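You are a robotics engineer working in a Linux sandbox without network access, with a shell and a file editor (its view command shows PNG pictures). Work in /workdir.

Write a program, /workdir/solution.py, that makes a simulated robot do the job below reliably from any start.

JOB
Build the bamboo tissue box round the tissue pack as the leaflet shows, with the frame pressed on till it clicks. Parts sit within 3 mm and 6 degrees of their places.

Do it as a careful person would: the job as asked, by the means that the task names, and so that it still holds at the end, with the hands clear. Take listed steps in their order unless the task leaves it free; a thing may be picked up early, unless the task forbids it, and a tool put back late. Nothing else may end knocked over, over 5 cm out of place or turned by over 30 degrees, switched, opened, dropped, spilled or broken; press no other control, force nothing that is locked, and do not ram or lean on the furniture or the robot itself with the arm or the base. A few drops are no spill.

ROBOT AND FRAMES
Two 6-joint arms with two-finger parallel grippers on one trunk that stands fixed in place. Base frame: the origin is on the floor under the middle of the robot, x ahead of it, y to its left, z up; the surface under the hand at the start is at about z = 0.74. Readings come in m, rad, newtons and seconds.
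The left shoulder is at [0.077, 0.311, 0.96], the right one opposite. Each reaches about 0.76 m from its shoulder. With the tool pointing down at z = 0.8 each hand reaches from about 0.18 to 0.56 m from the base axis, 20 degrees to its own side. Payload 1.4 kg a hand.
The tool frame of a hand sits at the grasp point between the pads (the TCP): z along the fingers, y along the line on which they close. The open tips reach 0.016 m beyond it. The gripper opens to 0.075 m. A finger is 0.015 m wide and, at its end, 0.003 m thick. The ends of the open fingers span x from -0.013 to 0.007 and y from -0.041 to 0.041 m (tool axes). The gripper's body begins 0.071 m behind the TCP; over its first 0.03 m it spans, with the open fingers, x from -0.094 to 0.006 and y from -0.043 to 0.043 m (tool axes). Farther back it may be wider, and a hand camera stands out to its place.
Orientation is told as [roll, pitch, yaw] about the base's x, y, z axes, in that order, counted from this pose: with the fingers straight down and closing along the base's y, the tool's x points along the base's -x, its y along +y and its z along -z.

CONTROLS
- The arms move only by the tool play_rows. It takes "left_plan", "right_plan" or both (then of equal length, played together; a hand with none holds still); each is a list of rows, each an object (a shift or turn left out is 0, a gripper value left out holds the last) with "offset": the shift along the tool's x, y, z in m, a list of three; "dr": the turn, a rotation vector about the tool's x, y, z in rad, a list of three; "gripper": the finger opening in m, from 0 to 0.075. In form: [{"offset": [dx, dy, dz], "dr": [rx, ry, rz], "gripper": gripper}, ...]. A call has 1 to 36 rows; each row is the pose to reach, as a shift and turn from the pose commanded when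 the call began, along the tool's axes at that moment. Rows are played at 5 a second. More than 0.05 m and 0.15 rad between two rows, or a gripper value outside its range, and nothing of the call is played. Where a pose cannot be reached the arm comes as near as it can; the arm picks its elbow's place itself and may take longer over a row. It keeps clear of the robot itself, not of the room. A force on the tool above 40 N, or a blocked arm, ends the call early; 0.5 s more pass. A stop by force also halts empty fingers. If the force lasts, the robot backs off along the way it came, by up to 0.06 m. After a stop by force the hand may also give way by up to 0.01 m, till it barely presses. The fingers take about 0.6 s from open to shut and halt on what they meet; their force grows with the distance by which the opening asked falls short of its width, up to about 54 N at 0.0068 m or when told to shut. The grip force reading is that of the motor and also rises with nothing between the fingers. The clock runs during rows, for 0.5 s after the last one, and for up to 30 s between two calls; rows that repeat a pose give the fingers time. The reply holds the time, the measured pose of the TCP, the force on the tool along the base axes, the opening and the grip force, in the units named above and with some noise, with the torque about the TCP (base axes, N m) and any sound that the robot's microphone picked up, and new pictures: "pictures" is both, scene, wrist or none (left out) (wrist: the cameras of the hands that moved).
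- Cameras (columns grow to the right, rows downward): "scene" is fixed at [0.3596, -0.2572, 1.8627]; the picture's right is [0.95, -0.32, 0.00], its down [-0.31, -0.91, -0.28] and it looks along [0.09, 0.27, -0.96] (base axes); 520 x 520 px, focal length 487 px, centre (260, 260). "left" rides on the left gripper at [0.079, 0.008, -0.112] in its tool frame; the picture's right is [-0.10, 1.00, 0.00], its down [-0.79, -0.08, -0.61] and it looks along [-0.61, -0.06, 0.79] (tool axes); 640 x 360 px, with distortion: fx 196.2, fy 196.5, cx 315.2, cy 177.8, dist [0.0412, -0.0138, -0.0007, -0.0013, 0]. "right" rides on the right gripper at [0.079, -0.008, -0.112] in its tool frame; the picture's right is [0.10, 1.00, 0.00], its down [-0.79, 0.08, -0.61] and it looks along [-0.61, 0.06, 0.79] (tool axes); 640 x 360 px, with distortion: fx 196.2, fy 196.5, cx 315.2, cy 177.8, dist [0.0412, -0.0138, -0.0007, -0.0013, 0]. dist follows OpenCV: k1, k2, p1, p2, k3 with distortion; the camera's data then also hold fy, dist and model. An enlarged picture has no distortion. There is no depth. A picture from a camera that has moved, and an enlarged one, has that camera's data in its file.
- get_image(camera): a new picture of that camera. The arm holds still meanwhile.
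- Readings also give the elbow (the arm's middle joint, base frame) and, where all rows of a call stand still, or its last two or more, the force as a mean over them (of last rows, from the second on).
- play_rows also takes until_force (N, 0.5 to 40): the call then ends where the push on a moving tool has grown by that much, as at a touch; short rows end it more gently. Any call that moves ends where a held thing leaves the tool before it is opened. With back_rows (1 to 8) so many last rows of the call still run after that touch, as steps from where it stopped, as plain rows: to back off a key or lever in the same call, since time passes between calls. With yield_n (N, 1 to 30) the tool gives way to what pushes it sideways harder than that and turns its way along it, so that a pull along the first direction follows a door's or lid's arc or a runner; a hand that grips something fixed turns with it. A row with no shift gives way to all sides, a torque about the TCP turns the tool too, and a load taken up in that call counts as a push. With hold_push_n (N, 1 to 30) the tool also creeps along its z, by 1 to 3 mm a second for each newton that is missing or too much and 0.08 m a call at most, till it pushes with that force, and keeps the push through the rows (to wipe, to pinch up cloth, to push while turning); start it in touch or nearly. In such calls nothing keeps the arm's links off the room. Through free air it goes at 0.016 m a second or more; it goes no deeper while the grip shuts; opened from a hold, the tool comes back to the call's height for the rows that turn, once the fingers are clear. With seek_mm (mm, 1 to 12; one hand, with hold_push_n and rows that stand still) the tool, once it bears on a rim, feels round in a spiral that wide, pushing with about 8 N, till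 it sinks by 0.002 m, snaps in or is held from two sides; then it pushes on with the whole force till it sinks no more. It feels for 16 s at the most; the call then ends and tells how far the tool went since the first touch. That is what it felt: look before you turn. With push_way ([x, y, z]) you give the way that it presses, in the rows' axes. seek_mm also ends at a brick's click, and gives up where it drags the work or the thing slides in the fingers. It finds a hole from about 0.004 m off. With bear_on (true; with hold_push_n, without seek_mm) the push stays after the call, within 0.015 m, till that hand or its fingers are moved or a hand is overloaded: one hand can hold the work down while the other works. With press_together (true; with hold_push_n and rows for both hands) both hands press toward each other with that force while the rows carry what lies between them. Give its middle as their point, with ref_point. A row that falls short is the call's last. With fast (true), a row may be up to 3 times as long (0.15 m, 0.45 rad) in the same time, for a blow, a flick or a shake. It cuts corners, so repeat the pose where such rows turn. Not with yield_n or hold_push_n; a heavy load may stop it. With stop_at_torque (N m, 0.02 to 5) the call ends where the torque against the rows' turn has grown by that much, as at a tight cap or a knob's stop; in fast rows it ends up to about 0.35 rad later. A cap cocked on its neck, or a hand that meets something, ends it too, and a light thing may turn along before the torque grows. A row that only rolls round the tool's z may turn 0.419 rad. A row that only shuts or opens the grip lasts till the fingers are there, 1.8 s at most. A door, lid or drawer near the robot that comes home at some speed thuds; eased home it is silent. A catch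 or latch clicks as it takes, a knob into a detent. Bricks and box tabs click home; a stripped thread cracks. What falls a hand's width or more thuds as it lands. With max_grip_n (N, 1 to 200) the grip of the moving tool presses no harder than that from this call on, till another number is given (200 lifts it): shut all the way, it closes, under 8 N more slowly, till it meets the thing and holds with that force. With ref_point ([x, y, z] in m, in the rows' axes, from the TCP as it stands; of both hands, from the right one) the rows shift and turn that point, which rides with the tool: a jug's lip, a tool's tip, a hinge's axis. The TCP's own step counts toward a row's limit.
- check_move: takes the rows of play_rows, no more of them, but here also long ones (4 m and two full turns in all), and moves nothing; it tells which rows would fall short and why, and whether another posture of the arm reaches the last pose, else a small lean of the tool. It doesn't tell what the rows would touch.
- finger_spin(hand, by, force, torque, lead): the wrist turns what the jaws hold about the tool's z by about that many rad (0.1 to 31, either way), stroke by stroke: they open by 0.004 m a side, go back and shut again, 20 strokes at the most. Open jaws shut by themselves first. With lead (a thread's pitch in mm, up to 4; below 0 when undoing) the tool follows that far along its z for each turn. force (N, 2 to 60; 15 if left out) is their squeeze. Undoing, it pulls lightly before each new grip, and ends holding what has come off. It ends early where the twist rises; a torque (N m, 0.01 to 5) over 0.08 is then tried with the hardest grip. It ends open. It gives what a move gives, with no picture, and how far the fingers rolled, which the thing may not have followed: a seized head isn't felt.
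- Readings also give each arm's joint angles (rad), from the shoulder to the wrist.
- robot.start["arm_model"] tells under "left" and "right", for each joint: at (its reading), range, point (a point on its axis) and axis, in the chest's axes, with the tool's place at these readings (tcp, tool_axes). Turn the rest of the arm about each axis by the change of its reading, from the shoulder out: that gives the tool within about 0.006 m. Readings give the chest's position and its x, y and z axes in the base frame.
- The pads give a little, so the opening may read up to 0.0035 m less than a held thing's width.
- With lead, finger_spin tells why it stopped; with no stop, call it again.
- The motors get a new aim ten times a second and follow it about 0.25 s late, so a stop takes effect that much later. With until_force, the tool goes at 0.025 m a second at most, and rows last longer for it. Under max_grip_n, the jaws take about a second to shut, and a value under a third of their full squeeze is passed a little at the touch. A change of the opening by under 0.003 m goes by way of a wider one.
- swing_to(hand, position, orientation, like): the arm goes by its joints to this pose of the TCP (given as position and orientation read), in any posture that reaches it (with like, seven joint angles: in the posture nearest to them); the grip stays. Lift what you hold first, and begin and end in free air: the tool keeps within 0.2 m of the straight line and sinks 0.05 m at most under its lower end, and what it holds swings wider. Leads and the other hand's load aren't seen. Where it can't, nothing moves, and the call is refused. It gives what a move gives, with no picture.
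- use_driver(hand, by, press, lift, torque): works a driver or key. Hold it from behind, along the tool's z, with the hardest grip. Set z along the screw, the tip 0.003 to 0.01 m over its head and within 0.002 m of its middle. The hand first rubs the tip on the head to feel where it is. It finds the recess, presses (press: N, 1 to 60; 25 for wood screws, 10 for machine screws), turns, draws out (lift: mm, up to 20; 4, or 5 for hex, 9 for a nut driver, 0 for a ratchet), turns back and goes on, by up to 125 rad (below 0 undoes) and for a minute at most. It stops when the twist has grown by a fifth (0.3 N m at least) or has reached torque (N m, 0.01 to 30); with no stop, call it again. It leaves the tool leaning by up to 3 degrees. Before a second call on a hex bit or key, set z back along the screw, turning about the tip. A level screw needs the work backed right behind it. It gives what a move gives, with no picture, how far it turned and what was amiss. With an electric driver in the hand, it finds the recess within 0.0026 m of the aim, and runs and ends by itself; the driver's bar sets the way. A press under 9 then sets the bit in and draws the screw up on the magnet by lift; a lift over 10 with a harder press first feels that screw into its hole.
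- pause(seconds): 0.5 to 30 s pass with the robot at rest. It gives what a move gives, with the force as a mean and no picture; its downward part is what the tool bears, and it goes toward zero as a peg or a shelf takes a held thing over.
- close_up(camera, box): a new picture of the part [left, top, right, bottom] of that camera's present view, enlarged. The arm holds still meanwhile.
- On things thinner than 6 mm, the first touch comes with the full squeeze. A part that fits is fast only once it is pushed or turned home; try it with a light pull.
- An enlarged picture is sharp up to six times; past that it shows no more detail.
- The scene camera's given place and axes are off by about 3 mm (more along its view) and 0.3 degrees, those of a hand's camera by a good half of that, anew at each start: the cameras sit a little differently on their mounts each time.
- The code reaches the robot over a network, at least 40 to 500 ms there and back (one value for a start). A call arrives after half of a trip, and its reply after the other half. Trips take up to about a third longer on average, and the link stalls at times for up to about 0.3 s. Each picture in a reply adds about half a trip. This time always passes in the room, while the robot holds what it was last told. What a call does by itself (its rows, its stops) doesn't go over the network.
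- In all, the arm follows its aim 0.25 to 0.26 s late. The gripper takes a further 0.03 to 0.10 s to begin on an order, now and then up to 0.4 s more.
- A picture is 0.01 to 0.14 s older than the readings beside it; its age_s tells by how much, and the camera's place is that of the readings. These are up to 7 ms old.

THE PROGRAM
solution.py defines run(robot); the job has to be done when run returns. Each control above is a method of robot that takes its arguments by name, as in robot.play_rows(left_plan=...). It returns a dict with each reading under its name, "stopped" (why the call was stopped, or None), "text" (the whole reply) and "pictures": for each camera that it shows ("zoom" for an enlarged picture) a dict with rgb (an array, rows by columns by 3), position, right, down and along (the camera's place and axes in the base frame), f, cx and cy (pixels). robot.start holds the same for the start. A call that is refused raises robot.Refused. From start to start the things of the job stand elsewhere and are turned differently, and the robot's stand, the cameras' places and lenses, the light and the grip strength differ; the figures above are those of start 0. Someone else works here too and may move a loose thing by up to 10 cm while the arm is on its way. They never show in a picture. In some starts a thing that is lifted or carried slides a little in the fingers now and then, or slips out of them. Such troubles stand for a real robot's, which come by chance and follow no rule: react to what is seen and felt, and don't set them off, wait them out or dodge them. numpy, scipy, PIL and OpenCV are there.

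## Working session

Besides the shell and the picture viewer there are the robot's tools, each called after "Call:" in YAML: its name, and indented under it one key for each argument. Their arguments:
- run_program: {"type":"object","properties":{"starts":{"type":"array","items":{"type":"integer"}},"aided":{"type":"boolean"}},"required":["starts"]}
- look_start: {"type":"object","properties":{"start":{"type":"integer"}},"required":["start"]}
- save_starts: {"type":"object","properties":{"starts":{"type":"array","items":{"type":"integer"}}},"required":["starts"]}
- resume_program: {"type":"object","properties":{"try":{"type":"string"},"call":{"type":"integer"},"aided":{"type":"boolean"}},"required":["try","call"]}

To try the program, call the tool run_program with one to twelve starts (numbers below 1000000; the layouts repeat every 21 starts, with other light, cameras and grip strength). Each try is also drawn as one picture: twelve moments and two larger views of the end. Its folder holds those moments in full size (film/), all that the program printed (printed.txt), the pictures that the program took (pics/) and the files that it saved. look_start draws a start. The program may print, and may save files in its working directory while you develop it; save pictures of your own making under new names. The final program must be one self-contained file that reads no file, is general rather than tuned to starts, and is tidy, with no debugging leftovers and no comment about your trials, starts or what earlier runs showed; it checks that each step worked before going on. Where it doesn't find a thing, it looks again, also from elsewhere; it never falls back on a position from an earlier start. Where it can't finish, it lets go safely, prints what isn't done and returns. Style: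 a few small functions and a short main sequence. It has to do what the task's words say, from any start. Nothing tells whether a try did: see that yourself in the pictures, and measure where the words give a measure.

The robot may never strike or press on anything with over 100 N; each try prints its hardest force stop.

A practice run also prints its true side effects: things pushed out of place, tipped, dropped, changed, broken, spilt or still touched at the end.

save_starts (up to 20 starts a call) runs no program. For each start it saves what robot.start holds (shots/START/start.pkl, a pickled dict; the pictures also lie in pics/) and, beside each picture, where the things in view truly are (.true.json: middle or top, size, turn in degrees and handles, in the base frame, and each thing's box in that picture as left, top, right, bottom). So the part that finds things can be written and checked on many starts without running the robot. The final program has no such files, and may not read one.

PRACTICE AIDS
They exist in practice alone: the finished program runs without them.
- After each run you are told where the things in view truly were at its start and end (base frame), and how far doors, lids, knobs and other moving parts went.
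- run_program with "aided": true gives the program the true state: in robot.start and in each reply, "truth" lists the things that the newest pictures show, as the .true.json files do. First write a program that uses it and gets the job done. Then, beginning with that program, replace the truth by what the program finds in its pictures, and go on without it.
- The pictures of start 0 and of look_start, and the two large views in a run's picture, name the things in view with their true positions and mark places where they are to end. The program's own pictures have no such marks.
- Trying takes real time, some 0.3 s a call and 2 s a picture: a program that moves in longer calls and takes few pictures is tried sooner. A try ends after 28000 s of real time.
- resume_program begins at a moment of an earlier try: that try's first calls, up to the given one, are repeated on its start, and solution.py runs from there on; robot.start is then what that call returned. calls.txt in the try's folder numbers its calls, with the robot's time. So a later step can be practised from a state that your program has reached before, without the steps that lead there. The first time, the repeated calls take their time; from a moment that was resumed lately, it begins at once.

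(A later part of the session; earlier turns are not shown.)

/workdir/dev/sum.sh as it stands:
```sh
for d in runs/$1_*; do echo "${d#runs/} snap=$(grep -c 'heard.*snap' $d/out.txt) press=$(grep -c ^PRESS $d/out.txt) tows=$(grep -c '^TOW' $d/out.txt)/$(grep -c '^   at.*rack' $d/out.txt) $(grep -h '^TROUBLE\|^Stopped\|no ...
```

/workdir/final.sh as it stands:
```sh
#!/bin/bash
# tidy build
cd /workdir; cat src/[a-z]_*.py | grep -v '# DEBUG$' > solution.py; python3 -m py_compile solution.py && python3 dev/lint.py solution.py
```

Call:
run_program:
  starts: [333,346,351,355,356,359,360,361,362,363,364,365]
  aided: true

```text
start 333: the program ran to its end; ended at 983 s after 575 calls; force stops 0; side effects: none; picture: runs/046_start333/film.png
truly, at the start (base frame, m): floor board middle [0.46, 0.102, 0.751], turned 74.0 degrees; grooved post middle [0.496, 0.41, 0.794], turned -87.0 degrees; grooved post middle [0.499, 0.355, 0.794], turned 3.0 degrees; grooved post middle [0.502, 0.3, 0.794], turned 3.0 degrees; grooved post middle [0.506, 0.245, 0.794], turned 93.0 degrees; short panel middle [0.452, -0.095, 0.783], turned -90.0 degrees; short panel middle [0.494, -0.095, 0.783], turned -90.0 degrees; long panel middle [0.536, -0.095, 0.783], turned -90.0 degrees; long panel middle [0.578, -0.095, 0.783], turned -90.0 degrees; tissue pack middle [0.683, 0.307, 0.765], turned -19.0 degrees; press plate middle [0.609, 0.494, 0.745], turned 78.0 degrees; slotted lid middle [0.664, 0.147, 0.747], turned 69.0 degrees; box frame middle [0.582, -0.296, 0.746], turned 143.0 degrees; post stand middle [0.501, 0.327, 0.749], turned -87.0 degrees; panel rack middle [0.515, -0.095, 0.75], turned -90.0 degrees
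truly, at the end (base frame, m): floor board middle [0.303, 0.003, 0.751], turned 45.0 degrees; grooved post middle [0.292, -0.077, 0.792], turned -135.0 degrees; grooved post middle [0.383, 0.013, 0.792], turned -44.0 degrees; grooved post middle [0.313, 0.083, 0.792], turned 45.0 degrees; grooved post middle [0.222, -0.008, 0.792], turned 135.0 degrees; short panel middle [0.258, -0.043, 0.793], turned 136.0 degrees; short panel middle [0.349, 0.048, 0.793], turned 135.0 degrees; long panel middle [0.337, -0.033, 0.793], turned -135.0 degrees; long panel middle [0.267, 0.038, 0.793], turned -135.0 degrees; tissue pack middle [0.303, 0.003, 0.781], turned -135.0 degrees; press plate middle [0.303, 0.003, 0.811], turned -136.0 degrees; slotted lid middle [0.302, 0.002, 0.844], turned 45.0 degrees; box frame middle [0.303, 0.003, 0.837], turned -135.0 degrees

start 346: the program ran to its end; ended at 1189 s after 570 calls; force stops 0; side effects: none; picture: runs/046_start346/film.png
truly, at the start (base frame, m): floor board middle [0.36, 0.062, 0.751], turned -177.0 degrees; grooved post middle [0.37, 0.327, 0.794], turned -65.0 degrees; grooved post middle [0.393, 0.277, 0.794], turned 25.0 degrees; grooved post middle [0.416, 0.227, 0.794], turned 25.0 degrees; grooved post middle [0.439, 0.177, 0.794], turned 115.0 degrees; short panel middle [0.452, -0.095, 0.783], turned -90.0 degrees; short panel middle [0.494, -0.095, 0.783], turned -90.0 degrees; long panel middle [0.536, -0.095, 0.783], turned -90.0 degrees; long panel middle [0.578, -0.095, 0.783], turned -90.0 degrees; tissue pack middle [0.6, 0.29, 0.765], turned -84.0 degrees; press plate middle [0.643, 0.446, 0.745], turned 46.0 degrees; slotted lid middle [0.552, 0.065, 0.747], turned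 -105.0 degrees; box frame middle [0.486, -0.279, 0.746], turned 83.0 degrees; post stand middle [0.405, 0.252, 0.749], turned -65.0 degrees; panel rack middle [0.515, -0.095, 0.75], turned -90.0 degrees
truly, at the end (base frame, m): floor board middle [0.309, 0.002, 0.751], turned -135.0 degrees; grooved post middle [0.299, -0.078, 0.792], turned -135.0 degrees; grooved post middle [0.389, 0.013, 0.792], turned -44.0 degrees; grooved post middle [0.319, 0.083, 0.792], turned 45.0 degrees; grooved post middle [0.229, -0.009, 0.792], turned 136.0 degrees; short panel middle [0.264, -0.044, 0.793], turned 135.0 degrees; short panel middle [0.355, 0.048, 0.793], turned 135.0 degrees; long panel middle [0.344, -0.032, 0.793], turned 45.0 degrees; long panel middle [0.274, 0.038, 0.793], turned 45.0 degrees; tissue pack middle [0.309, 0.002, 0.781], turned 45.0 degrees; press plate middle [0.309, 0.003, 0.811], turned -135.0 degrees; slotted lid middle [0.309, 0.003, 0.844], turned -135.0 degrees; box frame middle [0.309, 0.002, 0.837], turned 45.0 degrees

start 351: the program ran to its end; ended at 1106 s after 647 calls; force stops 0; side effects: none; picture: runs/046_start351/film.png
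truly, at the start (base frame, m): floor board middle [0.478, -0.103, 0.751], turned -151.0 degrees; grooved post middle [0.52, 0.195, 0.794], turned -78.0 degrees; grooved post middle [0.532, 0.141, 0.794], turned 12.0 degrees; grooved post middle [0.544, 0.087, 0.794], turned 12.0 degrees; grooved post middle [0.556, 0.034, 0.794], turned 102.0 degrees; short panel middle [0.394, -0.307, 0.783], turned -79.0 degrees; short panel middle [0.436, -0.298, 0.783], turned -79.0 degrees; long panel middle [0.477, -0.29, 0.783], turned -79.0 degrees; long panel middle [0.518, -0.282, 0.783], turned -79.0 degrees; tissue pack middle [0.678, -0.037, 0.765], turned 49.0 degrees; press plate middle [0.278, 0.019, 0.745], turned -54.0 degrees; slotted lid middle [0.752, 0.171, 0.747], turned -106.0 degrees; box frame middle [0.43, -0.457, 0.746], turned 177.0 degrees; panel rack middle [0.456, -0.294, 0.75], turned -79.0 degrees; post stand middle [0.538, 0.114, 0.749], turned -78.0 degrees
truly, at the end (base frame, m): floor board middle [0.3, -0.007, 0.751], turned -135.0 degrees; grooved post middle [0.29, -0.087, 0.792], turned -135.0 degrees; grooved post middle [0.38, 0.004, 0.792], turned -43.0 degrees; grooved post middle [0.31, 0.073, 0.792], turned 48.0 degrees; grooved post middle [0.22, -0.019, 0.792], turned 135.0 degrees; short panel middle [0.255, -0.053, 0.793], turned 136.0 degrees; short panel middle [0.345, 0.038, 0.793], turned 136.0 degrees; long panel middle [0.335, -0.042, 0.793], turned 45.0 degrees; long panel middle [0.265, 0.026, 0.793], turned 46.0 degrees; tissue pack middle [0.299, -0.007, 0.781], turned 45.0 degrees; press plate middle [0.298, -0.006, 0.811], turned 46.0 degrees; slotted lid middle [0.3, -0.006, 0.844], turned -134.0 degrees; box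 frame middle [0.3, -0.007, 0.837], turned -135.0 degrees

start 355: the program ran to its end; ended at 940 s after 579 calls; force stops 0; side effects: none; picture: runs/046_start355/film.png
truly, at the start (base frame, m): floor board middle [0.613, 0.123, 0.751], turned 107.0 degrees; grooved post middle [0.472, 0.428, 0.794], turned -87.0 degrees; grooved post middle [0.475, 0.373, 0.794], turned 3.0 degrees; grooved post middle [0.478, 0.318, 0.794], turned 3.0 degrees; grooved post middle [0.482, 0.263, 0.794], turned 93.0 degrees; short panel middle [0.47, -0.078, 0.783], turned -93.0 degrees; short panel middle [0.512, -0.08, 0.783], turned -93.0 degrees; long panel middle [0.554, -0.083, 0.783], turned -93.0 degrees; long panel middle [0.596, -0.085, 0.783], turned -93.0 degrees; tissue pack middle [0.455, 0.154, 0.765], turned -134.0 degrees; press plate middle [0.342, 0.485, 0.745], turned -37.0 degrees; slotted lid middle [0.631, 0.405, 0.747], turned 112.0 degrees; box frame middle [0.44, -0.299, 0.746], turned 38.0 degrees; post stand middle [0.477, 0.345, 0.749], turned -87.0 degrees
truly, at the end (base frame, m): floor board middle [0.303, 0.006, 0.751], turned 45.0 degrees; grooved post middle [0.314, 0.086, 0.792], turned 45.0 degrees; grooved post middle [0.293, -0.074, 0.792], turned -134.0 degrees; grooved post middle [0.383, 0.017, 0.792], turned -45.0 degrees; short panel middle [0.349, 0.051, 0.793], turned -44.0 degrees; short panel middle [0.258, -0.04, 0.793], turned -45.0 degrees; long panel middle [0.27, 0.041, 0.793], turned -135.0 degrees; long panel middle [0.339, -0.028, 0.793], turned -135.0 degrees; tissue pack middle [0.303, 0.006, 0.781], turned 45.0 degrees; press plate middle [0.304, 0.007, 0.811], turned -135.0 degrees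; slotted lid middle [0.303, 0.007, 0.844], turned 45.0 degrees; box frame middle [0.303, 0.006, 0.837], turned 45.0 degrees

start 356: the program ran to its end; ended at 1373 s after 624 calls; force stops 0; side effects: none; picture: runs/046_start356/film.png
truly, at the start (base frame, m): floor board middle [0.555, 0.115, 0.751], turned 175.0 degrees; grooved post middle [0.414, 0.321, 0.794], turned -97.0 degrees; grooved post middle [0.407, 0.266, 0.794], turned -7.0 degrees; grooved post middle [0.4, 0.212, 0.794], turned -7.0 degrees; grooved post middle [0.393, 0.157, 0.794], turned 83.0 degrees; short panel middle [0.464, -0.118, 0.783], turned -95.0 degrees; short panel middle [0.506, -0.122, 0.783], turned -95.0 degrees; long panel middle [0.548, -0.125, 0.783], turned -95.0 degrees; long panel middle [0.59, -0.129, 0.783], turned -95.0 degrees; tissue pack middle [0.694, -0.008, 0.765], turned -1.0 degrees; press plate middle [0.591, 0.352, 0.745], turned -179.0 degrees; slotted lid middle [0.761, 0.178, 0.747], turned -89.0 degrees; box frame middle [0.477, -0.349, 0.746], turned 21.0 degrees; panel rack middle [0.527, -0.124, 0.75], turned -95.0 degrees; post stand middle [0.403, 0.239, 0.749], turned -97.0 degrees
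truly, at the end (base frame, m): floor board middle [0.306, -0.003, 0.751], turned -135.0 degrees; grooved post middle [0.316, 0.077, 0.792], turned 45.0 degrees; grooved post middle [0.386, 0.008, 0.792], turned -45.0 degrees; grooved post middle [0.295, -0.083, 0.792], turned -135.0 degrees; short panel middle [0.261, -0.049, 0.793], turned 136.0 degrees; short panel middle [0.351, 0.043, 0.793], turned 134.0 degrees; long panel middle [0.341, -0.037, 0.793], turned -135.0 degrees; long panel middle [0.271, 0.033, 0.793], turned -135.0 degrees; tissue pack middle [0.306, -0.002, 0.781], turned 45.0 degrees; press plate middle [0.305, -0.004, 0.811], turned -135.0 degrees; slotted lid middle [0.305, -0.003, 0.844], turned 45.0 degrees; box frame middle [0.306, -0.003, 0.837], turned 45.0 degrees

start 359: the program ran to its end; ended at 1068 s after 615 calls; force stops 0; side effects: none; picture: runs/046_start359/film.png
truly, at the start (base frame, m): floor board middle [0.474, -0.057, 0.751], turned 163.0 degrees; grooved post middle [0.599, 0.261, 0.794], turned -126.0 degrees; grooved post middle [0.567, 0.217, 0.794], turned -36.0 degrees; grooved post middle [0.534, 0.172, 0.794], turned -36.0 degrees; grooved post middle [0.502, 0.127, 0.794], turned 54.0 degrees; short panel middle [0.401, -0.255, 0.783], turned -76.0 degrees; short panel middle [0.441, -0.245, 0.783], turned -76.0 degrees; long panel middle [0.482, -0.235, 0.783], turned -76.0 degrees; long panel middle [0.523, -0.225, 0.783], turned -76.0 degrees; tissue pack middle [0.678, -0.143, 0.765], turned 47.0 degrees; press plate middle [0.711, 0.251, 0.745], turned 101.0 degrees; slotted lid middle [0.759, 0.066, 0.747], turned -88.0 degrees; box frame middle [0.575, -0.442, 0.746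], turned -40.0 degrees; panel rack middle [0.462, -0.24, 0.75], turned -76.0 degrees; post stand middle [0.55, 0.194, 0.749], turned -126.0 degrees
truly, at the end (base frame, m): floor board middle [0.306, -0.009, 0.751], turned -135.0 degrees; grooved post middle [0.226, -0.02, 0.792], turned 133.0 degrees; grooved post middle [0.316, 0.071, 0.792], turned 46.0 degrees; grooved post middle [0.386, 0.001, 0.792], turned -45.0 degrees; grooved post middle [0.295, -0.089, 0.792], turned -133.0 degrees; short panel middle [0.261, -0.055, 0.793], turned 135.0 degrees; short panel middle [0.352, 0.036, 0.793], turned 134.0 degrees; long panel middle [0.341, -0.043, 0.793], turned 45.0 degrees; long panel middle [0.272, 0.025, 0.793], turned 45.0 degrees; tissue pack middle [0.306, -0.009, 0.781], turned 45.0 degrees; press plate middle [0.305, -0.009, 0.811], turned -135.0 degrees; slotted lid middle [0.305, -0.01, 0.844], turned 45.0 degrees; box frame middle [0.306, -0.009, 0.837], turned 45.0 degrees

start 360: the program ran to its end; ended at 1489 s after 763 calls; force stops 0; side effects: none; picture: runs/046_start360/film.png
truly, at the start (base frame, m): floor board middle [0.401, 0.035, 0.751], turned 2.0 degrees; grooved post middle [0.443, 0.337, 0.794], turned -124.0 degrees; grooved post middle [0.413, 0.291, 0.794], turned -34.0 degrees; grooved post middle [0.382, 0.245, 0.794], turned -34.0 degrees; grooved post middle [0.352, 0.199, 0.794], turned 56.0 degrees; short panel middle [0.476, -0.187, 0.783], turned -98.0 degrees; short panel middle [0.517, -0.193, 0.783], turned -98.0 degrees; long panel middle [0.559, -0.199, 0.783], turned -98.0 degrees; long panel middle [0.6, -0.205, 0.783], turned -98.0 degrees; tissue pack middle [0.615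, 0.457, 0.765], turned 98.0 degrees; press plate middle [0.586, 0.324, 0.745], turned 4.0 degrees; slotted lid middle [0.694, 0.028, 0.747], turned -40.0 degrees; box frame middle [0.527, -0.429, 0.746], turned 5.0 degrees; post stand middle [0.397, 0.268, 0.749], turned -124.0 degrees; panel rack middle [0.538, -0.196, 0.75], turned -98.0 degrees
truly, at the end (base frame, m): floor board middle [0.305, -0.005, 0.751], turned 45.0 degrees; grooved post middle [0.225, -0.015, 0.792], turned 135.0 degrees; grooved post middle [0.386, 0.005, 0.792], turned -45.0 degrees; grooved post middle [0.316, 0.075, 0.792], turned 45.0 degrees; grooved post middle [0.294, -0.085, 0.792], turned -135.0 degrees; short panel middle [0.26, -0.05, 0.793], turned 135.0 degrees; short panel middle [0.351, 0.039, 0.793], turned 135.0 degrees; long panel middle [0.34, -0.039, 0.793], turned -136.0 degrees; long panel middle [0.271, 0.031, 0.793], turned -135.0 degrees; tissue pack middle [0.306, -0.006, 0.781], turned -135.0 degrees; press plate middle [0.305, -0.006, 0.811], turned 45.0 degrees; slotted lid middle [0.306, -0.005, 0.844], turned 45.0 degrees; box frame middle [0.305, -0.005, 0.837], turned 45.0 degrees

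start 361: the program ran to its end; ended at 1372 s after 642 calls; force stops 0; side effects: none; picture: runs/046_start361/film.png
truly, at the start (base frame, m): floor board middle [0.432, 0.122, 0.751], turned -53.0 degrees; grooved post middle [0.524, 0.434, 0.794], turned -84.0 degrees; grooved post middle [0.53, 0.38, 0.794], turned 6.0 degrees; grooved post middle [0.536, 0.325, 0.794], turned 6.0 degrees; grooved post middle [0.542, 0.27, 0.794], turned 96.0 degrees; short panel middle [0.558, -0.085, 0.783], turned -115.0 degrees; short panel middle [0.596, -0.103, 0.783], turned -115.0 degrees; long panel middle [0.634, -0.121, 0.783], turned -115.0 degrees; long panel middle [0.672, -0.139, 0.783], turned -115.0 degrees; tissue pack middle [0.394, 0.316, 0.765], turned -4.0 degrees; press plate middle [0.71, 0.482, 0.745], turned 139.0 degrees; slotted lid middle [0.631, 0.074, 0.747], turned -107.0 degrees; box frame middle [0.504, -0.316, 0.746], turned -98.0 degrees; post stand middle [0.533, 0.352, 0.749], turned -84.0 degrees
truly, at the end (base frame, m): floor board middle [0.302, -0.002, 0.751], turned 45.0 degrees; grooved post middle [0.292, -0.083, 0.792], turned -135.0 degrees; grooved post middle [0.383, 0.008, 0.792], turned -45.0 degrees; grooved post middle [0.313, 0.077, 0.792], turned 47.0 degrees; grooved post middle [0.222, -0.013, 0.792], turned 135.0 degrees; short panel middle [0.257, -0.048, 0.793], turned -45.0 degrees; short panel middle [0.348, 0.043, 0.793], turned -45.0 degrees; long panel middle [0.337, -0.038, 0.793], turned -135.0 degrees; long panel middle [0.268, 0.031, 0.793], turned -135.0 degrees; tissue pack middle [0.302, -0.003, 0.781], turned 45.0 degrees; press plate middle [0.301, -0.002, 0.811], turned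 -135.0 degrees; slotted lid middle [0.302, -0.002, 0.844], turned -135.0 degrees; box frame middle [0.302, -0.002, 0.837], turned -135.0 degrees

start 362: the program ran to its end; ended at 1129 s after 636 calls; force stops 0; side effects: none; picture: runs/046_start362/film.png
truly, at the start (base frame, m): floor board middle [0.478, 0.133, 0.751], turned -118.0 degrees; grooved post middle [0.356, 0.436, 0.794], turned -65.0 degrees; grooved post middle [0.379, 0.386, 0.794], turned 25.0 degrees; grooved post middle [0.403, 0.336, 0.794], turned 25.0 degrees; grooved post middle [0.426, 0.286, 0.794], turned 115.0 degrees; short panel middle [0.515, -0.116, 0.783], turned -81.0 degrees; short panel middle [0.556, -0.11, 0.783], turned -81.0 degrees; long panel middle [0.598, -0.103, 0.783], turned -81.0 degrees; long panel middle [0.639, -0.097, 0.783], turned -81.0 degrees; tissue pack middle [0.634, 0.312, 0.765], turned -115.0 degrees; press plate middle [0.527, 0.406, 0.745], turned -102.0 degrees; slotted lid middle [0.664, 0.164, 0.747], turned 84.0 degrees; box frame middle [0.546, -0.289, 0.746], turned 7.0 degrees; post stand middle [0.391, 0.361, 0.749], turned -65.0 degrees
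truly, at the end (base frame, m): floor board middle [0.304, 0.002, 0.751], turned -135.0 degrees; grooved post middle [0.294, -0.078, 0.792], turned -134.0 degrees; grooved post middle [0.384, 0.013, 0.792], turned -46.0 degrees; grooved post middle [0.315, 0.082, 0.792], turned 45.0 degrees; grooved post middle [0.224, -0.009, 0.792], turned 134.0 degrees; short panel middle [0.26, -0.044, 0.793], turned -44.0 degrees; long panel middle [0.271, 0.037, 0.793], turned 45.0 degrees; tissue pack middle [0.305, 0.002, 0.781], turned -135.0 degrees; press plate middle [0.306, 0.001, 0.811], turned -136.0 degrees; slotted lid middle [0.304, 0.003, 0.844], turned 45.0 degrees; box frame middle [0.304, 0.002, 0.837], turned 45.0 degrees

start 363: the program ran to its end; ended at 915 s after 549 calls; force stops 0; side effects: none; picture: runs/046_start363/film.png
truly, at the start (base frame, m): floor board middle [0.368, -0.034, 0.751], turned -152.0 degrees; grooved post middle [0.444, 0.27, 0.794], turned -103.0 degrees; grooved post middle [0.431, 0.217, 0.794], turned -13.0 degrees; grooved post middle [0.419, 0.163, 0.794], turned -13.0 degrees; grooved post middle [0.406, 0.11, 0.794], turned 77.0 degrees; short panel middle [0.412, -0.275, 0.783], turned -76.0 degrees; short panel middle [0.453, -0.265, 0.783], turned -76.0 degrees; long panel middle [0.493, -0.255, 0.783], turned -76.0 degrees; long panel middle [0.534, -0.245, 0.783], turned -76.0 degrees; tissue pack middle [0.645, 0.097, 0.765], turned 43.0 degrees; press plate middle [0.604, 0.245, 0.745], turned -12.0 degrees; slotted lid middle [0.623, -0.041, 0.747], turned -22.0 degrees; box frame middle [0.423, -0.499, 0.746], turned -74.0 degrees; post stand middle [0.425, 0.19, 0.749], turned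 -103.0 degrees; panel rack middle [0.473, -0.26, 0.75], turned -76.0 degrees
truly, at the end (base frame, m): floor board middle [0.298, -0.002, 0.751], turned -135.0 degrees; grooved post middle [0.217, -0.013, 0.792], turned 135.0 degrees; grooved post middle [0.308, 0.078, 0.792], turned 45.0 degrees; grooved post middle [0.378, 0.008, 0.792], turned -44.0 degrees; grooved post middle [0.287, -0.083, 0.792], turned -135.0 degrees; short panel middle [0.252, -0.048, 0.793], turned 136.0 degrees; short panel middle [0.343, 0.043, 0.793], turned 134.0 degrees; long panel middle [0.332, -0.038, 0.793], turned 45.0 degrees; long panel middle [0.264, 0.033, 0.793], turned 45.0 degrees; tissue pack middle [0.298, -0.003, 0.781], turned 45.0 degrees; press plate middle [0.298, -0.001, 0.811], turned 45.0 degrees; slotted lid middle [0.298, -0.003, 0.844], turned 45.0 degrees; box frame middle [0.298, -0.002, 0.837], turned 45.0 degrees

start 364: the program ran to its end; ended at 1280 s after 637 calls; force stops 0; side effects: none; picture: runs/046_start364/film.png
truly, at the start (base frame, m): floor board middle [0.396, 0.004, 0.751], turned -155.0 degrees; grooved post middle [0.444, 0.332, 0.794], turned -75.0 degrees; grooved post middle [0.458, 0.279, 0.794], turned 15.0 degrees; grooved post middle [0.473, 0.226, 0.794], turned 15.0 degrees; grooved post middle [0.487, 0.173, 0.794], turned 105.0 degrees; short panel middle [0.457, -0.237, 0.783], turned -70.0 degrees; short panel middle [0.496, -0.222, 0.783], turned -70.0 degrees; long panel middle [0.536, -0.208, 0.783], turned -70.0 degrees; long panel middle [0.575, -0.193, 0.783], turned -70.0 degrees; tissue pack middle [0.604, -0.031, 0.765], turned 96.0 degrees; press plate middle [0.72, 0.333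, 0.745], turned -80.0 degrees; slotted lid middle [0.755, 0.088, 0.747], turned -57.0 degrees; box frame middle [0.753, -0.174, 0.746], turned 88.0 degrees; panel rack middle [0.516, -0.215, 0.75], turned -70.0 degrees; post stand middle [0.466, 0.252, 0.749], turned -75.0 degrees
truly, at the end (base frame, m): floor board middle [0.3, 0.003, 0.751], turned -135.0 degrees; grooved post middle [0.311, 0.083, 0.792], turned 45.0 degrees; grooved post middle [0.38, 0.013, 0.792], turned -45.0 degrees; grooved post middle [0.219, -0.007, 0.792], turned 135.0 degrees; short panel middle [0.254, -0.043, 0.793], turned 135.0 degrees; short panel middle [0.346, 0.048, 0.793], turned 134.0 degrees; long panel middle [0.335, -0.032, 0.793], turned 45.0 degrees; long panel middle [0.266, 0.038, 0.793], turned -135.0 degrees; tissue pack middle [0.3, 0.004, 0.781], turned 45.0 degrees; press plate middle [0.299, 0.002, 0.811], turned 45.0 degrees; slotted lid middle [0.3, 0.004, 0.844], turned -135.0 degrees; box frame middle [0.3, 0.003, 0.837], turned -135.0 degrees

start 365: the program ran to its end; ended at 336 s after 150 calls; force stops 0; side effects: none; picture: runs/046_start365/film.png
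truly, at the start (base frame, m): floor board middle [0.734, 0.1, 0.751], turned 27.0 degrees; grooved post middle [0.496, 0.303, 0.794], turned -97.0 degrees; grooved post middle [0.49, 0.248, 0.794], turned -7.0 degrees; grooved post middle [0.483, 0.193, 0.794], turned -7.0 degrees; grooved post middle [0.476, 0.139, 0.794], turned 83.0 degrees; short panel middle [0.492, -0.158, 0.783], turned -110.0 degrees; short panel middle [0.531, -0.172, 0.783], turned -110.0 degrees; long panel middle [0.571, -0.187, 0.783], turned -110.0 degrees; long panel middle [0.61, -0.201, 0.783], turned -110.0 degrees; tissue pack middle [0.576, 0.363, 0.765], turned -95.0 degrees; press plate middle [0.374, -0.01, 0.745], turned 161.0 degrees; slotted lid middle [0.751, -0.166, 0.747], turned -26.0 degrees; box frame middle [0.449, -0.389, 0.746], turned -109.0 degrees; post stand middle [0.486, 0.221, 0.749], turned -97.0 degrees
truly, at the end (base frame, m): floor board middle [0.301, -0.001, 0.751], turned -135.0 degrees; grooved post middle [0.496, 0.303, 0.794], turned -97.0 degrees; grooved post middle [0.49, 0.248, 0.794], turned -7.0 degrees; grooved post middle [0.483, 0.193, 0.794], turned -7.0 degrees; grooved post middle [0.476, 0.139, 0.794], turned 83.0 degrees; short panel middle [0.492, -0.158, 0.783], turned -110.0 degrees; short panel middle [0.531, -0.172, 0.783], turned -110.0 degrees; long panel middle [0.571, -0.187, 0.783], turned -110.0 degrees; long panel middle [0.61, -0.201, 0.783], turned -110.0 degrees; tissue pack middle [0.576, 0.363, 0.765], turned -95.0 degrees; press plate middle [0.38, -0.202, 0.745], turned -120.0 degrees; slotted lid middle [0.751, -0.166, 0.747], turned -26.0 degrees; box frame middle [0.449, -0.389, 0.746], turned -109.0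 degrees
```

```bash
cd /workdir && ./final.sh; bash dev/sum.sh 046 | cut -c1-300; cat runs/046*/out.txt | grep -c INJECT; for f in runs/046*/out.txt; do sed -n '/===== short/,/===== frame/p' $f | grep "down -2" | awk '{print $4}'; done | sort -n | tail -8 | tr '\n' ' '; echo; grep -v "^    #" runs/046_start365/out.txt | sed -n '/===== pack/,$p' | cut -c1-220 | head -50
```

```text
2146 lines; longest 140 ; prints 2
046_start333 snap=1 press=0 tows=2/2 
046_start346 snap=1 press=0 tows=2/2 
046_start351 snap=1 press=0 tows=0/0 
046_start355 snap=1 press=0 tows=3/3 
046_start356 snap=1 press=0 tows=3/3 
046_start359 snap=1 press=0 tows=0/0  1 pulled astray;
046_start360 snap=1 press=0 tows=2/2  1 the post slipped out; 1 the post faces another way; 1 the plate does not sit in its place;
046_start361 snap=1 press=0 tows=3/4  1 the pack is not where it was;
046_start362 snap=1 press=0 tows=4/4 
046_start363 snap=1 press=0 tows=0/0  1 the post slipped out;
046_start364 snap=1 press=0 tows=2/2 
046_start365 snap=0 press=0 tows=0/0  1 pulled astray; 4 the pack has been moved; 1 as the pack has been moved. Not done: fit the pack,;
132
1.9 2.0 2.3 2.4 7.9 7.9 8.2 8.8 
===== pack
PLAN pack ('left', 0.09, array([-1.79,  0.  , 38.28]), 0.2) None
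  look027 l tool [-1.2  0.6 -1.1  0.   0.3 -0.2] | pack 0.98/91 [ 0.1  0.7  0.   0.   0.  -0.3]
TROUBLE the pack has been moved
TRUTH board[301  -1 751]y-1350t0 post[496 303 794]y-970t0 post[490 248 794]y-70t0 post[483 193 794]y-70t0 post[476 139 794]y830t0 short panel[ 492 -158  783]y-1100t0 short panel[ 531 -172  783]y-1100t0 long panel[ 571 -1
still frame 0.96 [ 0.3  1.4  0.   0.   0.  -0.2]
still lid 0.95 [ 0.4 -0.5  0.   0.   0.  -0.3]
still stand 0.9 [ 1.1 -0.3  0.  -0.  -0.   0.2]
still rack 0.94 [ 0.6  0.3  0.   0.   0.  -0. ]
still board 0.95 [ 1.1 -0.6  0.  -0.   0.   0.2]
still plate 0.95 [0.6 1.1 0.  0.  0.  0.2]
still pack 0.67 [-0.4 -0.3  0.   0.  -0.   0.1]
search pack [0.67 0.49 0.41] [0.94]
SURVEY missing [] []
===== pack
PLAN pack ('left', 0.11, array([-1.79,  0.  , 38.28]), 0.2) None
  look028 l tool [ 0.4 -1.4  0.5 -0.   0.1  0. ] | pack 0.98/90 [-0.1  1.  -0.   0.  -0.  -0.2]
TROUBLE the pack has been moved
TRUTH board[301  -1 751]y-1350t0 post[496 303 794]y-970t0 post[490 248 794]y-70t0 post[483 193 794]y-70t0 post[476 139 794]y830t0 short panel[ 492 -158  783]y-1100t0 short panel[ 531 -172  783]y-1100t0 long panel[ 571 -1
still frame 0.96 [ 0.3  1.4  0.   0.   0.  -0.2]
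still lid 0.95 [ 0.4 -0.4  0.   0.   0.  -0.3]
still stand 0.9 [ 1.1 -0.2  0.  -0.  -0.   0.1]
still rack 0.94 [ 0.6  0.4  0.   0.   0.  -0. ]
still board 0.95 [ 1.1 -0.6  0.  -0.   0.   0.2]
still plate 0.95 [0.6 1.1 0.  0.  0.  0.2]
still pack 0.67 [-0.2 -0.5  0.   0.  -0.   0. ]
search pack [0.67 0.49 0.41] [0.94]
SURVEY missing [] []
===== pack
PLAN pack ('left', 0.09, array([-1.79,  0.  , 38.28]), 0.2) None
  look029 l tool [ 0.1 -0.4 -0.   0.1  0.1 -0. ] | pack 0.98/91 [-0.1  0.7 -0.  -0.  -0.  -0.3]
TROUBLE the pack has been moved
TRUTH board[301  -1 751]y-1350t0 post[496 303 794]y-970t0 post[490 248 794]y-70t0 post[483 193 794]y-70t0 post[476 139 794]y830t0 short panel[ 492 -158  783]y-1100t0 short panel[ 531 -172  783]y-1100t0 long panel[ 571 -1
still frame 0.96 [ 0.3  1.4  0.   0.   0.  -0.2]
still lid 0.95 [ 0.4 -0.4  0.   0.   0.  -0.3]
still stand 0.9 [ 1.1  0.1  0.  -0.  -0.   0.1]
still rack 0.94 [ 0.6  0.4  0.   0.   0.  -0. ]
still board 0.95 [ 1.1 -0.6  0.  -0.   0.   0.2]
still plate 0.95 [0.6 1.1 0.  0.  0.  0.2]
still pack 0.67 [-0.3 -0.3  0.  -0.   0.   0. ]
search pack [0.67 0.49 0.41] [0.94]
SURVEY missing [] []
===== pack
PLAN pack ('left', 0.08, array([-1.79,  0.  , 38.28]), 0.2) None
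  look030 l tool [ 0.2 -0.4 -0.1  0.   0.   0. ] | pack 0.98/91 [-0.2  0.5 -0.  -0.  -0.  -0.2]
TROUBLE the pack has been moved
Stopped, as the pack has been moved. Not done: fit the pack, fit post 1 of 4, fit post 2 of 4, fit post 3 of 4, fit post 4 of 4, fit the plate, fit short panel 1 of 2, fit short panel 2 of 2, fit long panel 1 of 2, fit l
real 242 cpu 39
```

```bash
cd /workdir && cat src/f_plan.py
```

```text
# ---------------------------------------------------------------- planning grasps and moves

Grasp = namedtuple("Grasp", "tool width gap cost lying", defaults=[False])
Move = namedtuple("Move", "arm grasp place cost")
Pull = namedtuple("Pull", "arm tool stroke")
Rake = namedtuple("Rake", "arm part grip")

# For each hold: quarter turns, offset across the part, width there, opening, height of the tips, slides along it, cost.
HOLDS = {
    "board": [((0,), 0, 72, 75, 16, (0, 10, 20), 0)],
    "pack": [((0,), 0, 58, 71, 22, (0, 17, 34), 0)],
    "post": [((0, 1), 0, 20, 34, 48, (0,), 0)],
    "plate": [((0,), 0, 56, 66, 1.5, (0, 15, 30), 0), ((0, 2), 21, 14, 30, 1.5, (0,), 0.2)],
    "short panel": [((0,), 0, 4, 16, 61, (0, 12, 24), 0)],
    "long panel": [((0,), 0, 4, 16, 61, (0, 18, 36), 0)],
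    "frame": [((0, 2), 49.5, 21, 36, 1.5, (0, 16, 32), 0), ((1, 3), 64.5, 21, 36, 1.5, (0, 18), 0.2)],
    "lid": [((0, 2), 30, 32, 48, 7.5, (0,), 0), ((1, 3), 45, 32, 50, 7.5, (0,), 0.5)],
    "rack": [((0, 2), 72.9, 14.2, 17.1, 13.5, (0, 24, 48), 0)],
    "stand": [((0,), 0, 50, 66, 6, (0, 55, 100), 0)],
}
TILTS = (0, 0.2, 0.4, 0.55, 0.7, 0.8, 0.95, -0.2, -0.4)
HOOKS = ((0, 0), (0.3, 0), (0.55, 0), (0.75, 0), (0.6, 1.57), (0.6, -1.57), (0.8, 1.57), (0.8, -1.57), (0.92, 1.57),
         (0.92, -1.57), (1.02, 1.4), (1.02, -1.4), (1.1, 1.3), (1.1, -1.3))
SLIPPERY = ("pack",)
HOLDERS = {"post": "stand", "short panel": "rack", "long panel": "rack"}
WORK_AREA = np.array([(0.19, -0.58), (0.9, 0.58)])
HANDIEST = np.array([0.3, 0.0])
EASY, FAR = 0.7, 0.68


def on_tips(point, tool, tips=blades(0.0)):
    """The tool, turned as it is, with the lowest edge of its shut fingers, or of other tips, at this point."""
    tips = tips @ tool[:3, :3].T
    lowest = tips[tips[:, 2] < tips[:, 2].min() + 0.0005]
    return pose(point - np.r_[lowest[:, :2].mean(axis=0), lowest[:, 2].min()], tool[:3, :3])


@functools.cache
def grasps(kind):
    """The ways to hold a part, in its own frame."""
    out = []
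    for quarters, offset, width, gap, height, slides, cost in HOLDS[kind]:
        for quarter, slide, flip, tilt in itertools.product(quarters, {s * d for d in slides for s in (-1, 1)}, (0, 1), TILTS):
            tool = tool_at((0, 0, 0), flip * math.pi, tilt)
            tool = shifted(pose((0, 0, on_tips(np.zeros(3), tool)[2, 3]), tool[:3, :3]), np.array([slide, offset, height]) / 1000)
            tool = shifted(tool, -tool[:3, 2] * (1, 1, 0) * (0.002 if kind == "post" else 0.009))
            out.append(Grasp(flat(0, 0, 0, quarter * math.pi / 2) @ tool, width / 1000, gap / 1000, cost + tilt ** 2 + abs(slide) / 80))
    return out


@functools.cache
def lying_grasps():
    """The ways to hold a post that lies on its side; those that slant toward its peg can stand it up."""
    lying, turns = pose(Z * 0.01, rot(Y * math.pi / 2)), itertools.product((0, math.pi), (0.8, 0.7, 0.55, 0.3, 0, -0.4, -0.5))
    tools = [on_tips(np.array([0.042, 0, 0.003]), tool_at((0, 0, 0), yaw, tilt)) for yaw, tilt in turns]
    return [Grasp(inv(turned(lying, quarter)) @ tool, 0.02, 0.036, 0.6 + 0.15 * tool[2, 2], True) for quarter in range(4) for tool in tools]


def free_spot(kind, at, relief):
    points = apply(at, hull_points(kind))
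    points[:, 2] = TABLE + 0.006
    return relief.clears(points, wide=True) and ((points[:, :2] > WORK_AREA[0]) & (points[:, :2] < WORK_AREA[1])).all()


def accessible(arm, kind, at, grasp, relief):
    """Whether the arm can bring the part down to this pose from above, or take it up from there."""
    tool, cargo = at @ grasp.tool, apply(inv(grasp.tool), hull_points(kind))
    if not arm.fits(tool, grasp.gap, relief):
        return False
    way = arm.way_up(tool, cargo)
    if way is None:
        return False
    for lower, upper in zip(way, way[1:]):
        drawn_in = np.abs(upper - tool)[:2, 3].max() > 1e-6
        if drawn_in and not all(relief.clears(apply(t, cargo), wide=True) and arm.fits(t, grasp.gap, relief) for t in (lower, upper)):
            return False
    return True


def catches(body, way):
    """Points behind those top edges of a part by which it can be drawn this way, each with its distance from the edge."""
    edges = body.shape.edges
    edges = edges[(np.abs(edges[:, [5, 8]]).max(axis=1) < 0.01) & (edges[:, 11] > 0.5) & (edges[:, 2] > 0.005)][::2]
    points, normals = apply(body.pose, edges[:, :3]), edges[:, 6:9] @ body.pose[:3, :3].T
    askew = np.abs(np.cross(points - body.pose[:3, 3], way)[:, 2]) / 0.03 + 8 * (1 + normals @ way)
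    return [(points[k] + normals[k] * back - Z * depth, back) for k in np.argsort(askew)[:(askew < 1.3).sum()]
            for back, depth in ((0.008, 0.006), (0.014, 0.006), (0.019, 0.005))]


def distance(point, *hands):
    """How far a point lies from the shoulder of this hand, or else from the nearer one."""
    return min(norm(point[:2] - SHOULDER[hand][:2]) for hand in hands or SHOULDER)


def tightness(room):
    return 2.5 * max(0.0, 0.25 - room) if room > 0.035 else math.inf


class Planner:
    """Chooses arms, grasps and places from what the bench holds."""

    def __init__(self, bench, arms):
        self.bench, self.arms, self.site = bench, arms, flat(*HANDIEST, TABLE, math.pi / 4)

    def choose_site(self):
        """Finds the handiest place for the box that the stand and the rack leave free."""
        relief = Relief(self.bench.all(*HOLDERS.values()))
        relief.wide = grown(relief.wide, 0.02)
        shifts = sorted(itertools.product(np.arange(0, 0.13, 0.01), np.arange(-0.14, 0.15, 0.01)), key=norm)
        sites = (flat(*(HANDIEST + shift), TABLE, math.pi / 4) for shift in shifts)
        self.site = next((at for at in sites if free_spot("board", at, relief)), self.site)

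    def on_site(self, body):
        relief = Relief([body])
        relief.wide = grown(relief.wide, 0.012)
        return not free_spot("board", self.site, relief)

    def relief(self, body):
        return Relief(self.bench.without(*self.bench.group(body), *(arm.load for arm in self.arms)))

    def ranked(self, kind, at):
        """Each arm's grasps that are within its reach at this pose, the easiest first."""
        options = lying_grasps() if kind == "post" and not upright(at) else grasps(kind)
        moves = [Move(arm, grasp, at, grasp.cost + tightness(arm.room(at @ grasp.tool))) for arm in self.arms for grasp in options]
        return sorted((move for move in moves if move.cost < math.inf), key=lambda move: move.cost)

    def takes(self, kind, at, relief):
        return (move for move in self.ranked(kind, at) if accessible(move.arm, kind, at, move.grasp, relief))

    def holds(self, body):
        """The grasp in which a part is held, or else those in which it can be taken."""
        held = [Move(arm, arm.grasp, None, 0.0) for arm in self.arms if arm.load is body]
        return held or list(self.takes(body.kind, body.pose, self.relief(body)))

    def carry(self, body, places, takes):
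        """The easiest way to bring a part to one of these places in one grasp, or None."""
        relief = self.relief(body)
        moves = [take._replace(place=at, cost=take.cost + tightness(take.arm.room(at @ take.grasp.tool)))
                 for take in takes for at in places]
        moves = sorted((move for move in moves if move.cost < math.inf), key=lambda move: move.cost)
        return next((move for move in moves if accessible(move.arm, body.kind, move.place, move.grasp, relief)), None)

    def spots(self, body):
        """Free places in a part's holder, or on the table if it has none."""
        if body.kind not in HOLDERS:
            return self.table_spots(body)
        holder, others = self.bench.all(HOLDERS[body.kind])[0], self.bench.without(body)
        homes = [part.pose for part in as_packed(holder.kind, holder.pose)[1:]]
        homes = [at for at in homes if all(norm(at[:3, 3] - other.pose[:3, 3]) > 0.015 for other in others)]
        return [turned(at, quarter) for at in homes for quarter in range(0, 4, 1 if body.kind == "post" else 2)]

    def table_spots(self, body):
        """Free places on the table for a part, or for a post on its side, those that are handy for an arm first."""
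        relief = Relief(self.bench.without(body))
        attitude = inv(levelled(body.pose)) @ landed("post", body.pose, Z, []) if body.kind == "post" else np.eye(4)
        relief.wide = grown(relief.wide, 0.016)
        grid = itertools.product(np.arange(0.26, 0.56, 0.04), np.arange(-0.48, 0.5, 0.04), np.arange(12) * math.pi / 6)
        spots = [flat(x, y, TABLE, yaw) @ attitude for x, y, yaw in grid if norm(self.site[:2, 3] - (x, y)) > 0.21]
        spots = [at for at in spots if free_spot(body.kind, at, relief)]
        return sorted(spots, key=lambda at: abs(distance(at[:3, 3]) - 0.38) + 0.3 * norm(at[:3, 3] - body.pose[:3, 3]))

    def stage(self, body, places, limit, takes):
        """A move to a free spot from which the part can go on to one of these places at less than the given cost."""
        relief = self.relief(body)
        finals = [move for at in places for move in self.ranked(body.kind, at)
                  if move.cost < limit and accessible(move.arm, body.kind, at, move.grasp, relief)]
        for spot in self.spots(body)[:400] if takes and finals else ():
            onward = (m for m in finals if m.cost + tightness(m.arm.room(spot @ m.grasp.tool)) < limit)
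            move = self.carry(body, [spot], takes[:12])
            if move and any(accessible(m.arm, body.kind, spot, m.grasp, relief) for m in onward):
                return move
        return None

    def stand_up(self, post):
        """A move that brings a post from the bare table into its stand, else one that lays it where that can be done; or None."""
        takes, holes, relief = self.holds(post), self.spots(post), self.relief(post)
        turns = filter(None, (self.carry(post, [spot], takes) for spot in self.table_spots(post)[:400]))
        turns = (move for move in turns if self.carry(post, holes, [t for t in self.takes("post", move.place, relief) if t.cost < EASY]))
        level = all(arm.load is not post for arm in self.arms) and free_spot("post", post.pose, relief)
        return level and self.carry(post, holes, takes) or next(turns, None)

    def slides(self, body, bearings=range(75, 300, 15)):
        """Shifts over the table that meet nothing, as a rule toward the robot or sideways."""
        relief = self.relief(body)
        for way in (rot(Z * math.radians(bearing)) @ X for bearing in bearings):
            shifts = (way * length for length in np.arange(0.015, 0.25, 0.015))
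            yield from itertools.takewhile(lambda shift: free_spot(body.kind, shifted(body.pose, shift), relief), shifts)

    def nearer(self, body):
        """Shifts of a part's holder that bring the part within reach, short ones to easy grasps first."""
        group = self.bench.group(body.base)
        options = [(shift, self.ranked(body.kind, shifted(body.pose, shift))[:8]) for shift in self.slides(body.base)]
        for shift, moves in sorted((pair for pair in options if pair[1]), key=lambda pair: pair[1][0].cost + 5 * norm(pair[0])):
            relief = Relief(self.bench.without(*group) + [Body(b.kind, shifted(b.pose, shift)) for b in group if b is not body])
            if any(accessible(move.arm, body.kind, move.place, move.grasp, relief) for move in moves):
                yield shift

    def freeing(self, body, holder):
        """Shifts of a holder that make room to grasp a part beside it, short ones first."""
        group = self.bench.group(holder)
        for shift in sorted(self.slides(holder, range(0, 360, 30)), key=lambda shift: abs(norm(shift) - 0.035))[:30]:
            relief = Relief(self.bench.without(body, *group) + moved_to(group, shifted(holder.pose, 0.7 * shift)))
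            if any(self.takes(body.kind, body.pose, relief)):
                yield shift

    def handier(self, body, places):
        """Shifts of a part's holder after which the part is easily carried to one of these places."""
        for shift in itertools.islice(self.nearer(body), 40):
            move = self.carry(body, places, self.ranked(body.kind, shifted(body.pose, shift))[:8])
            if move and move.cost < 0.7 * EASY:
                yield shift

    def hook(self, body, stroke, rake):
        """A way to catch an edge of a part and draw it along, with shut fingers or with a part held as a rake; or None."""
        own, others, points = Relief([body]), self.relief(body), catches(body, stroke / norm(stroke))
        tips = apply(rake.grip, rake.part.shape.edges[:, :3]) if rake else blades(0.0)
        middle = body.pose[:3, 3]
        arms = [arm for arm in ([rake.arm] if rake else self.arms) if distance(middle, arm.hand) < distance(middle) + 0.08]
        for (pitch, roll), arm, (point, back) in itertools.product(HOOKS, arms, points):
            out = middle - SHOULDER[arm.hand]
            tool = on_tips(point, tool_at((0, 0, 0), math.atan2(out[1], out[0]), pitch) @ flat(0, 0, 0, roll), tips)
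            whole = stroke * (1 + back / norm(stroke))
            path = [shifted(tool, whole * share) for share in np.linspace(0, 1, 6)]
            if (all(arm.room(t) > 0.03 for t in path) and own.clears(apply(tool, tips)) and arm.way_up(tool, tips)
                    and all(arm.fits(t, 0.0, others) and others.clears(apply(t, tips)) for t in path)):
                return Pull(arm, tool, whole)
        return None

    def pull(self, body, rake=None):
        """A stroke that takes a part well along a free way to where it is easily grasped, with the hand upright if it can be."""
        relief = self.relief(body)
        grid = np.array(list(itertools.product(np.arange(-0.3, 0.05, 0.02), np.arange(-0.22, 0.23, 0.02), [0])))
        grid = grid[[free_spot(body.kind, shifted(body.pose, shift), relief) for shift in grid]]
        takes = (next(self.takes(body.kind, shifted(body.pose, shift), relief), None) for shift in grid)
        costs, steps = np.array([take.cost if take else math.inf for take in takes]), norm(grid - grid[:, None], axis=2)
        for _ in range(25):
            costs = np.where(steps < 0.03, costs + 5 * steps, math.inf).min(axis=1, initial=math.inf)

        def left(shift):
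            hops, out = norm(grid - shift, axis=1), distance(body.pose[:3, 3] + shift)
            return (costs + 5 * hops)[hops < 0.025].min(initial=10 + 5 * out) + 40 * max(0.0, out - max(FAR, distance(body.pose[:3, 3])))

        shifts = self.slides(body, math.degrees(yaw_of(body.pose)) + np.arange(4) * 90) if body.kind in SLIPPERY else self.slides(body)
        strokes = [shift for shift in shifts if norm(shift) < 0.095 and left(shift) < left(np.zeros(3)) - 0.04]
        pulls = ((stroke, self.hook(body, stroke, rake)) for stroke in sorted(strokes, key=left))
        pulls = itertools.islice(((left(stroke) + 4 * pull.tool[2, 2], pull) for stroke, pull in pulls if pull), 5)
        return min(pulls, key=lambda pair: pair[0], default=(0, None))[1]

    def remote(self, body):
        """Whether a part lies so far off that bare fingers would hardly catch it."""
        if distance(body.pose[:3, 3]) < FAR or self.holds(body):
            return False
        pull = self.pull(body)
        return pull is None or -pull.tool[2, 2] < math.cos(0.85)

    def borrow(self, body):
        """A part from a holder that would serve as a rake for a remote one, and the move that takes it; or None twice."""
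        hand = min(SIDE, key=lambda hand: distance(body.pose[:3, 3], hand))
        parts = [part for holder in self.bench.all(*HOLDERS.values()) for part in self.bench.group(holder)[1:]]
        loans = [(part, next((take for take in self.holds(part) if take.arm.hand == hand), None)) for part in parts]
        loans = sorted((loan for loan in loans if loan[1]), key=lambda loan: loan[1].cost)[:3]
        return next(((part, take) for part, take in loans if self.pull(body, Rake(take.arm, part, inv(take.grasp.tool)))), (None, None))

    def tow(self, holder, shifts):
        """A move that slides a stand or a rack by the first of these shifts that an arm can manage, or None."""
        takes, relief = list(self.takes(holder.kind, holder.pose, Relief(self.bench.without(holder)))), self.relief(holder)
        for shift in shifts if takes else ():
            way = between(holder.pose, shifted(holder.pose, shift), 0.02)
            move = self.carry(holder, way[-1:], takes)
            if move and all(move.arm.fits(at @ move.grasp.tool, move.grasp.gap, relief) for at in way):
                return move
        return None
```

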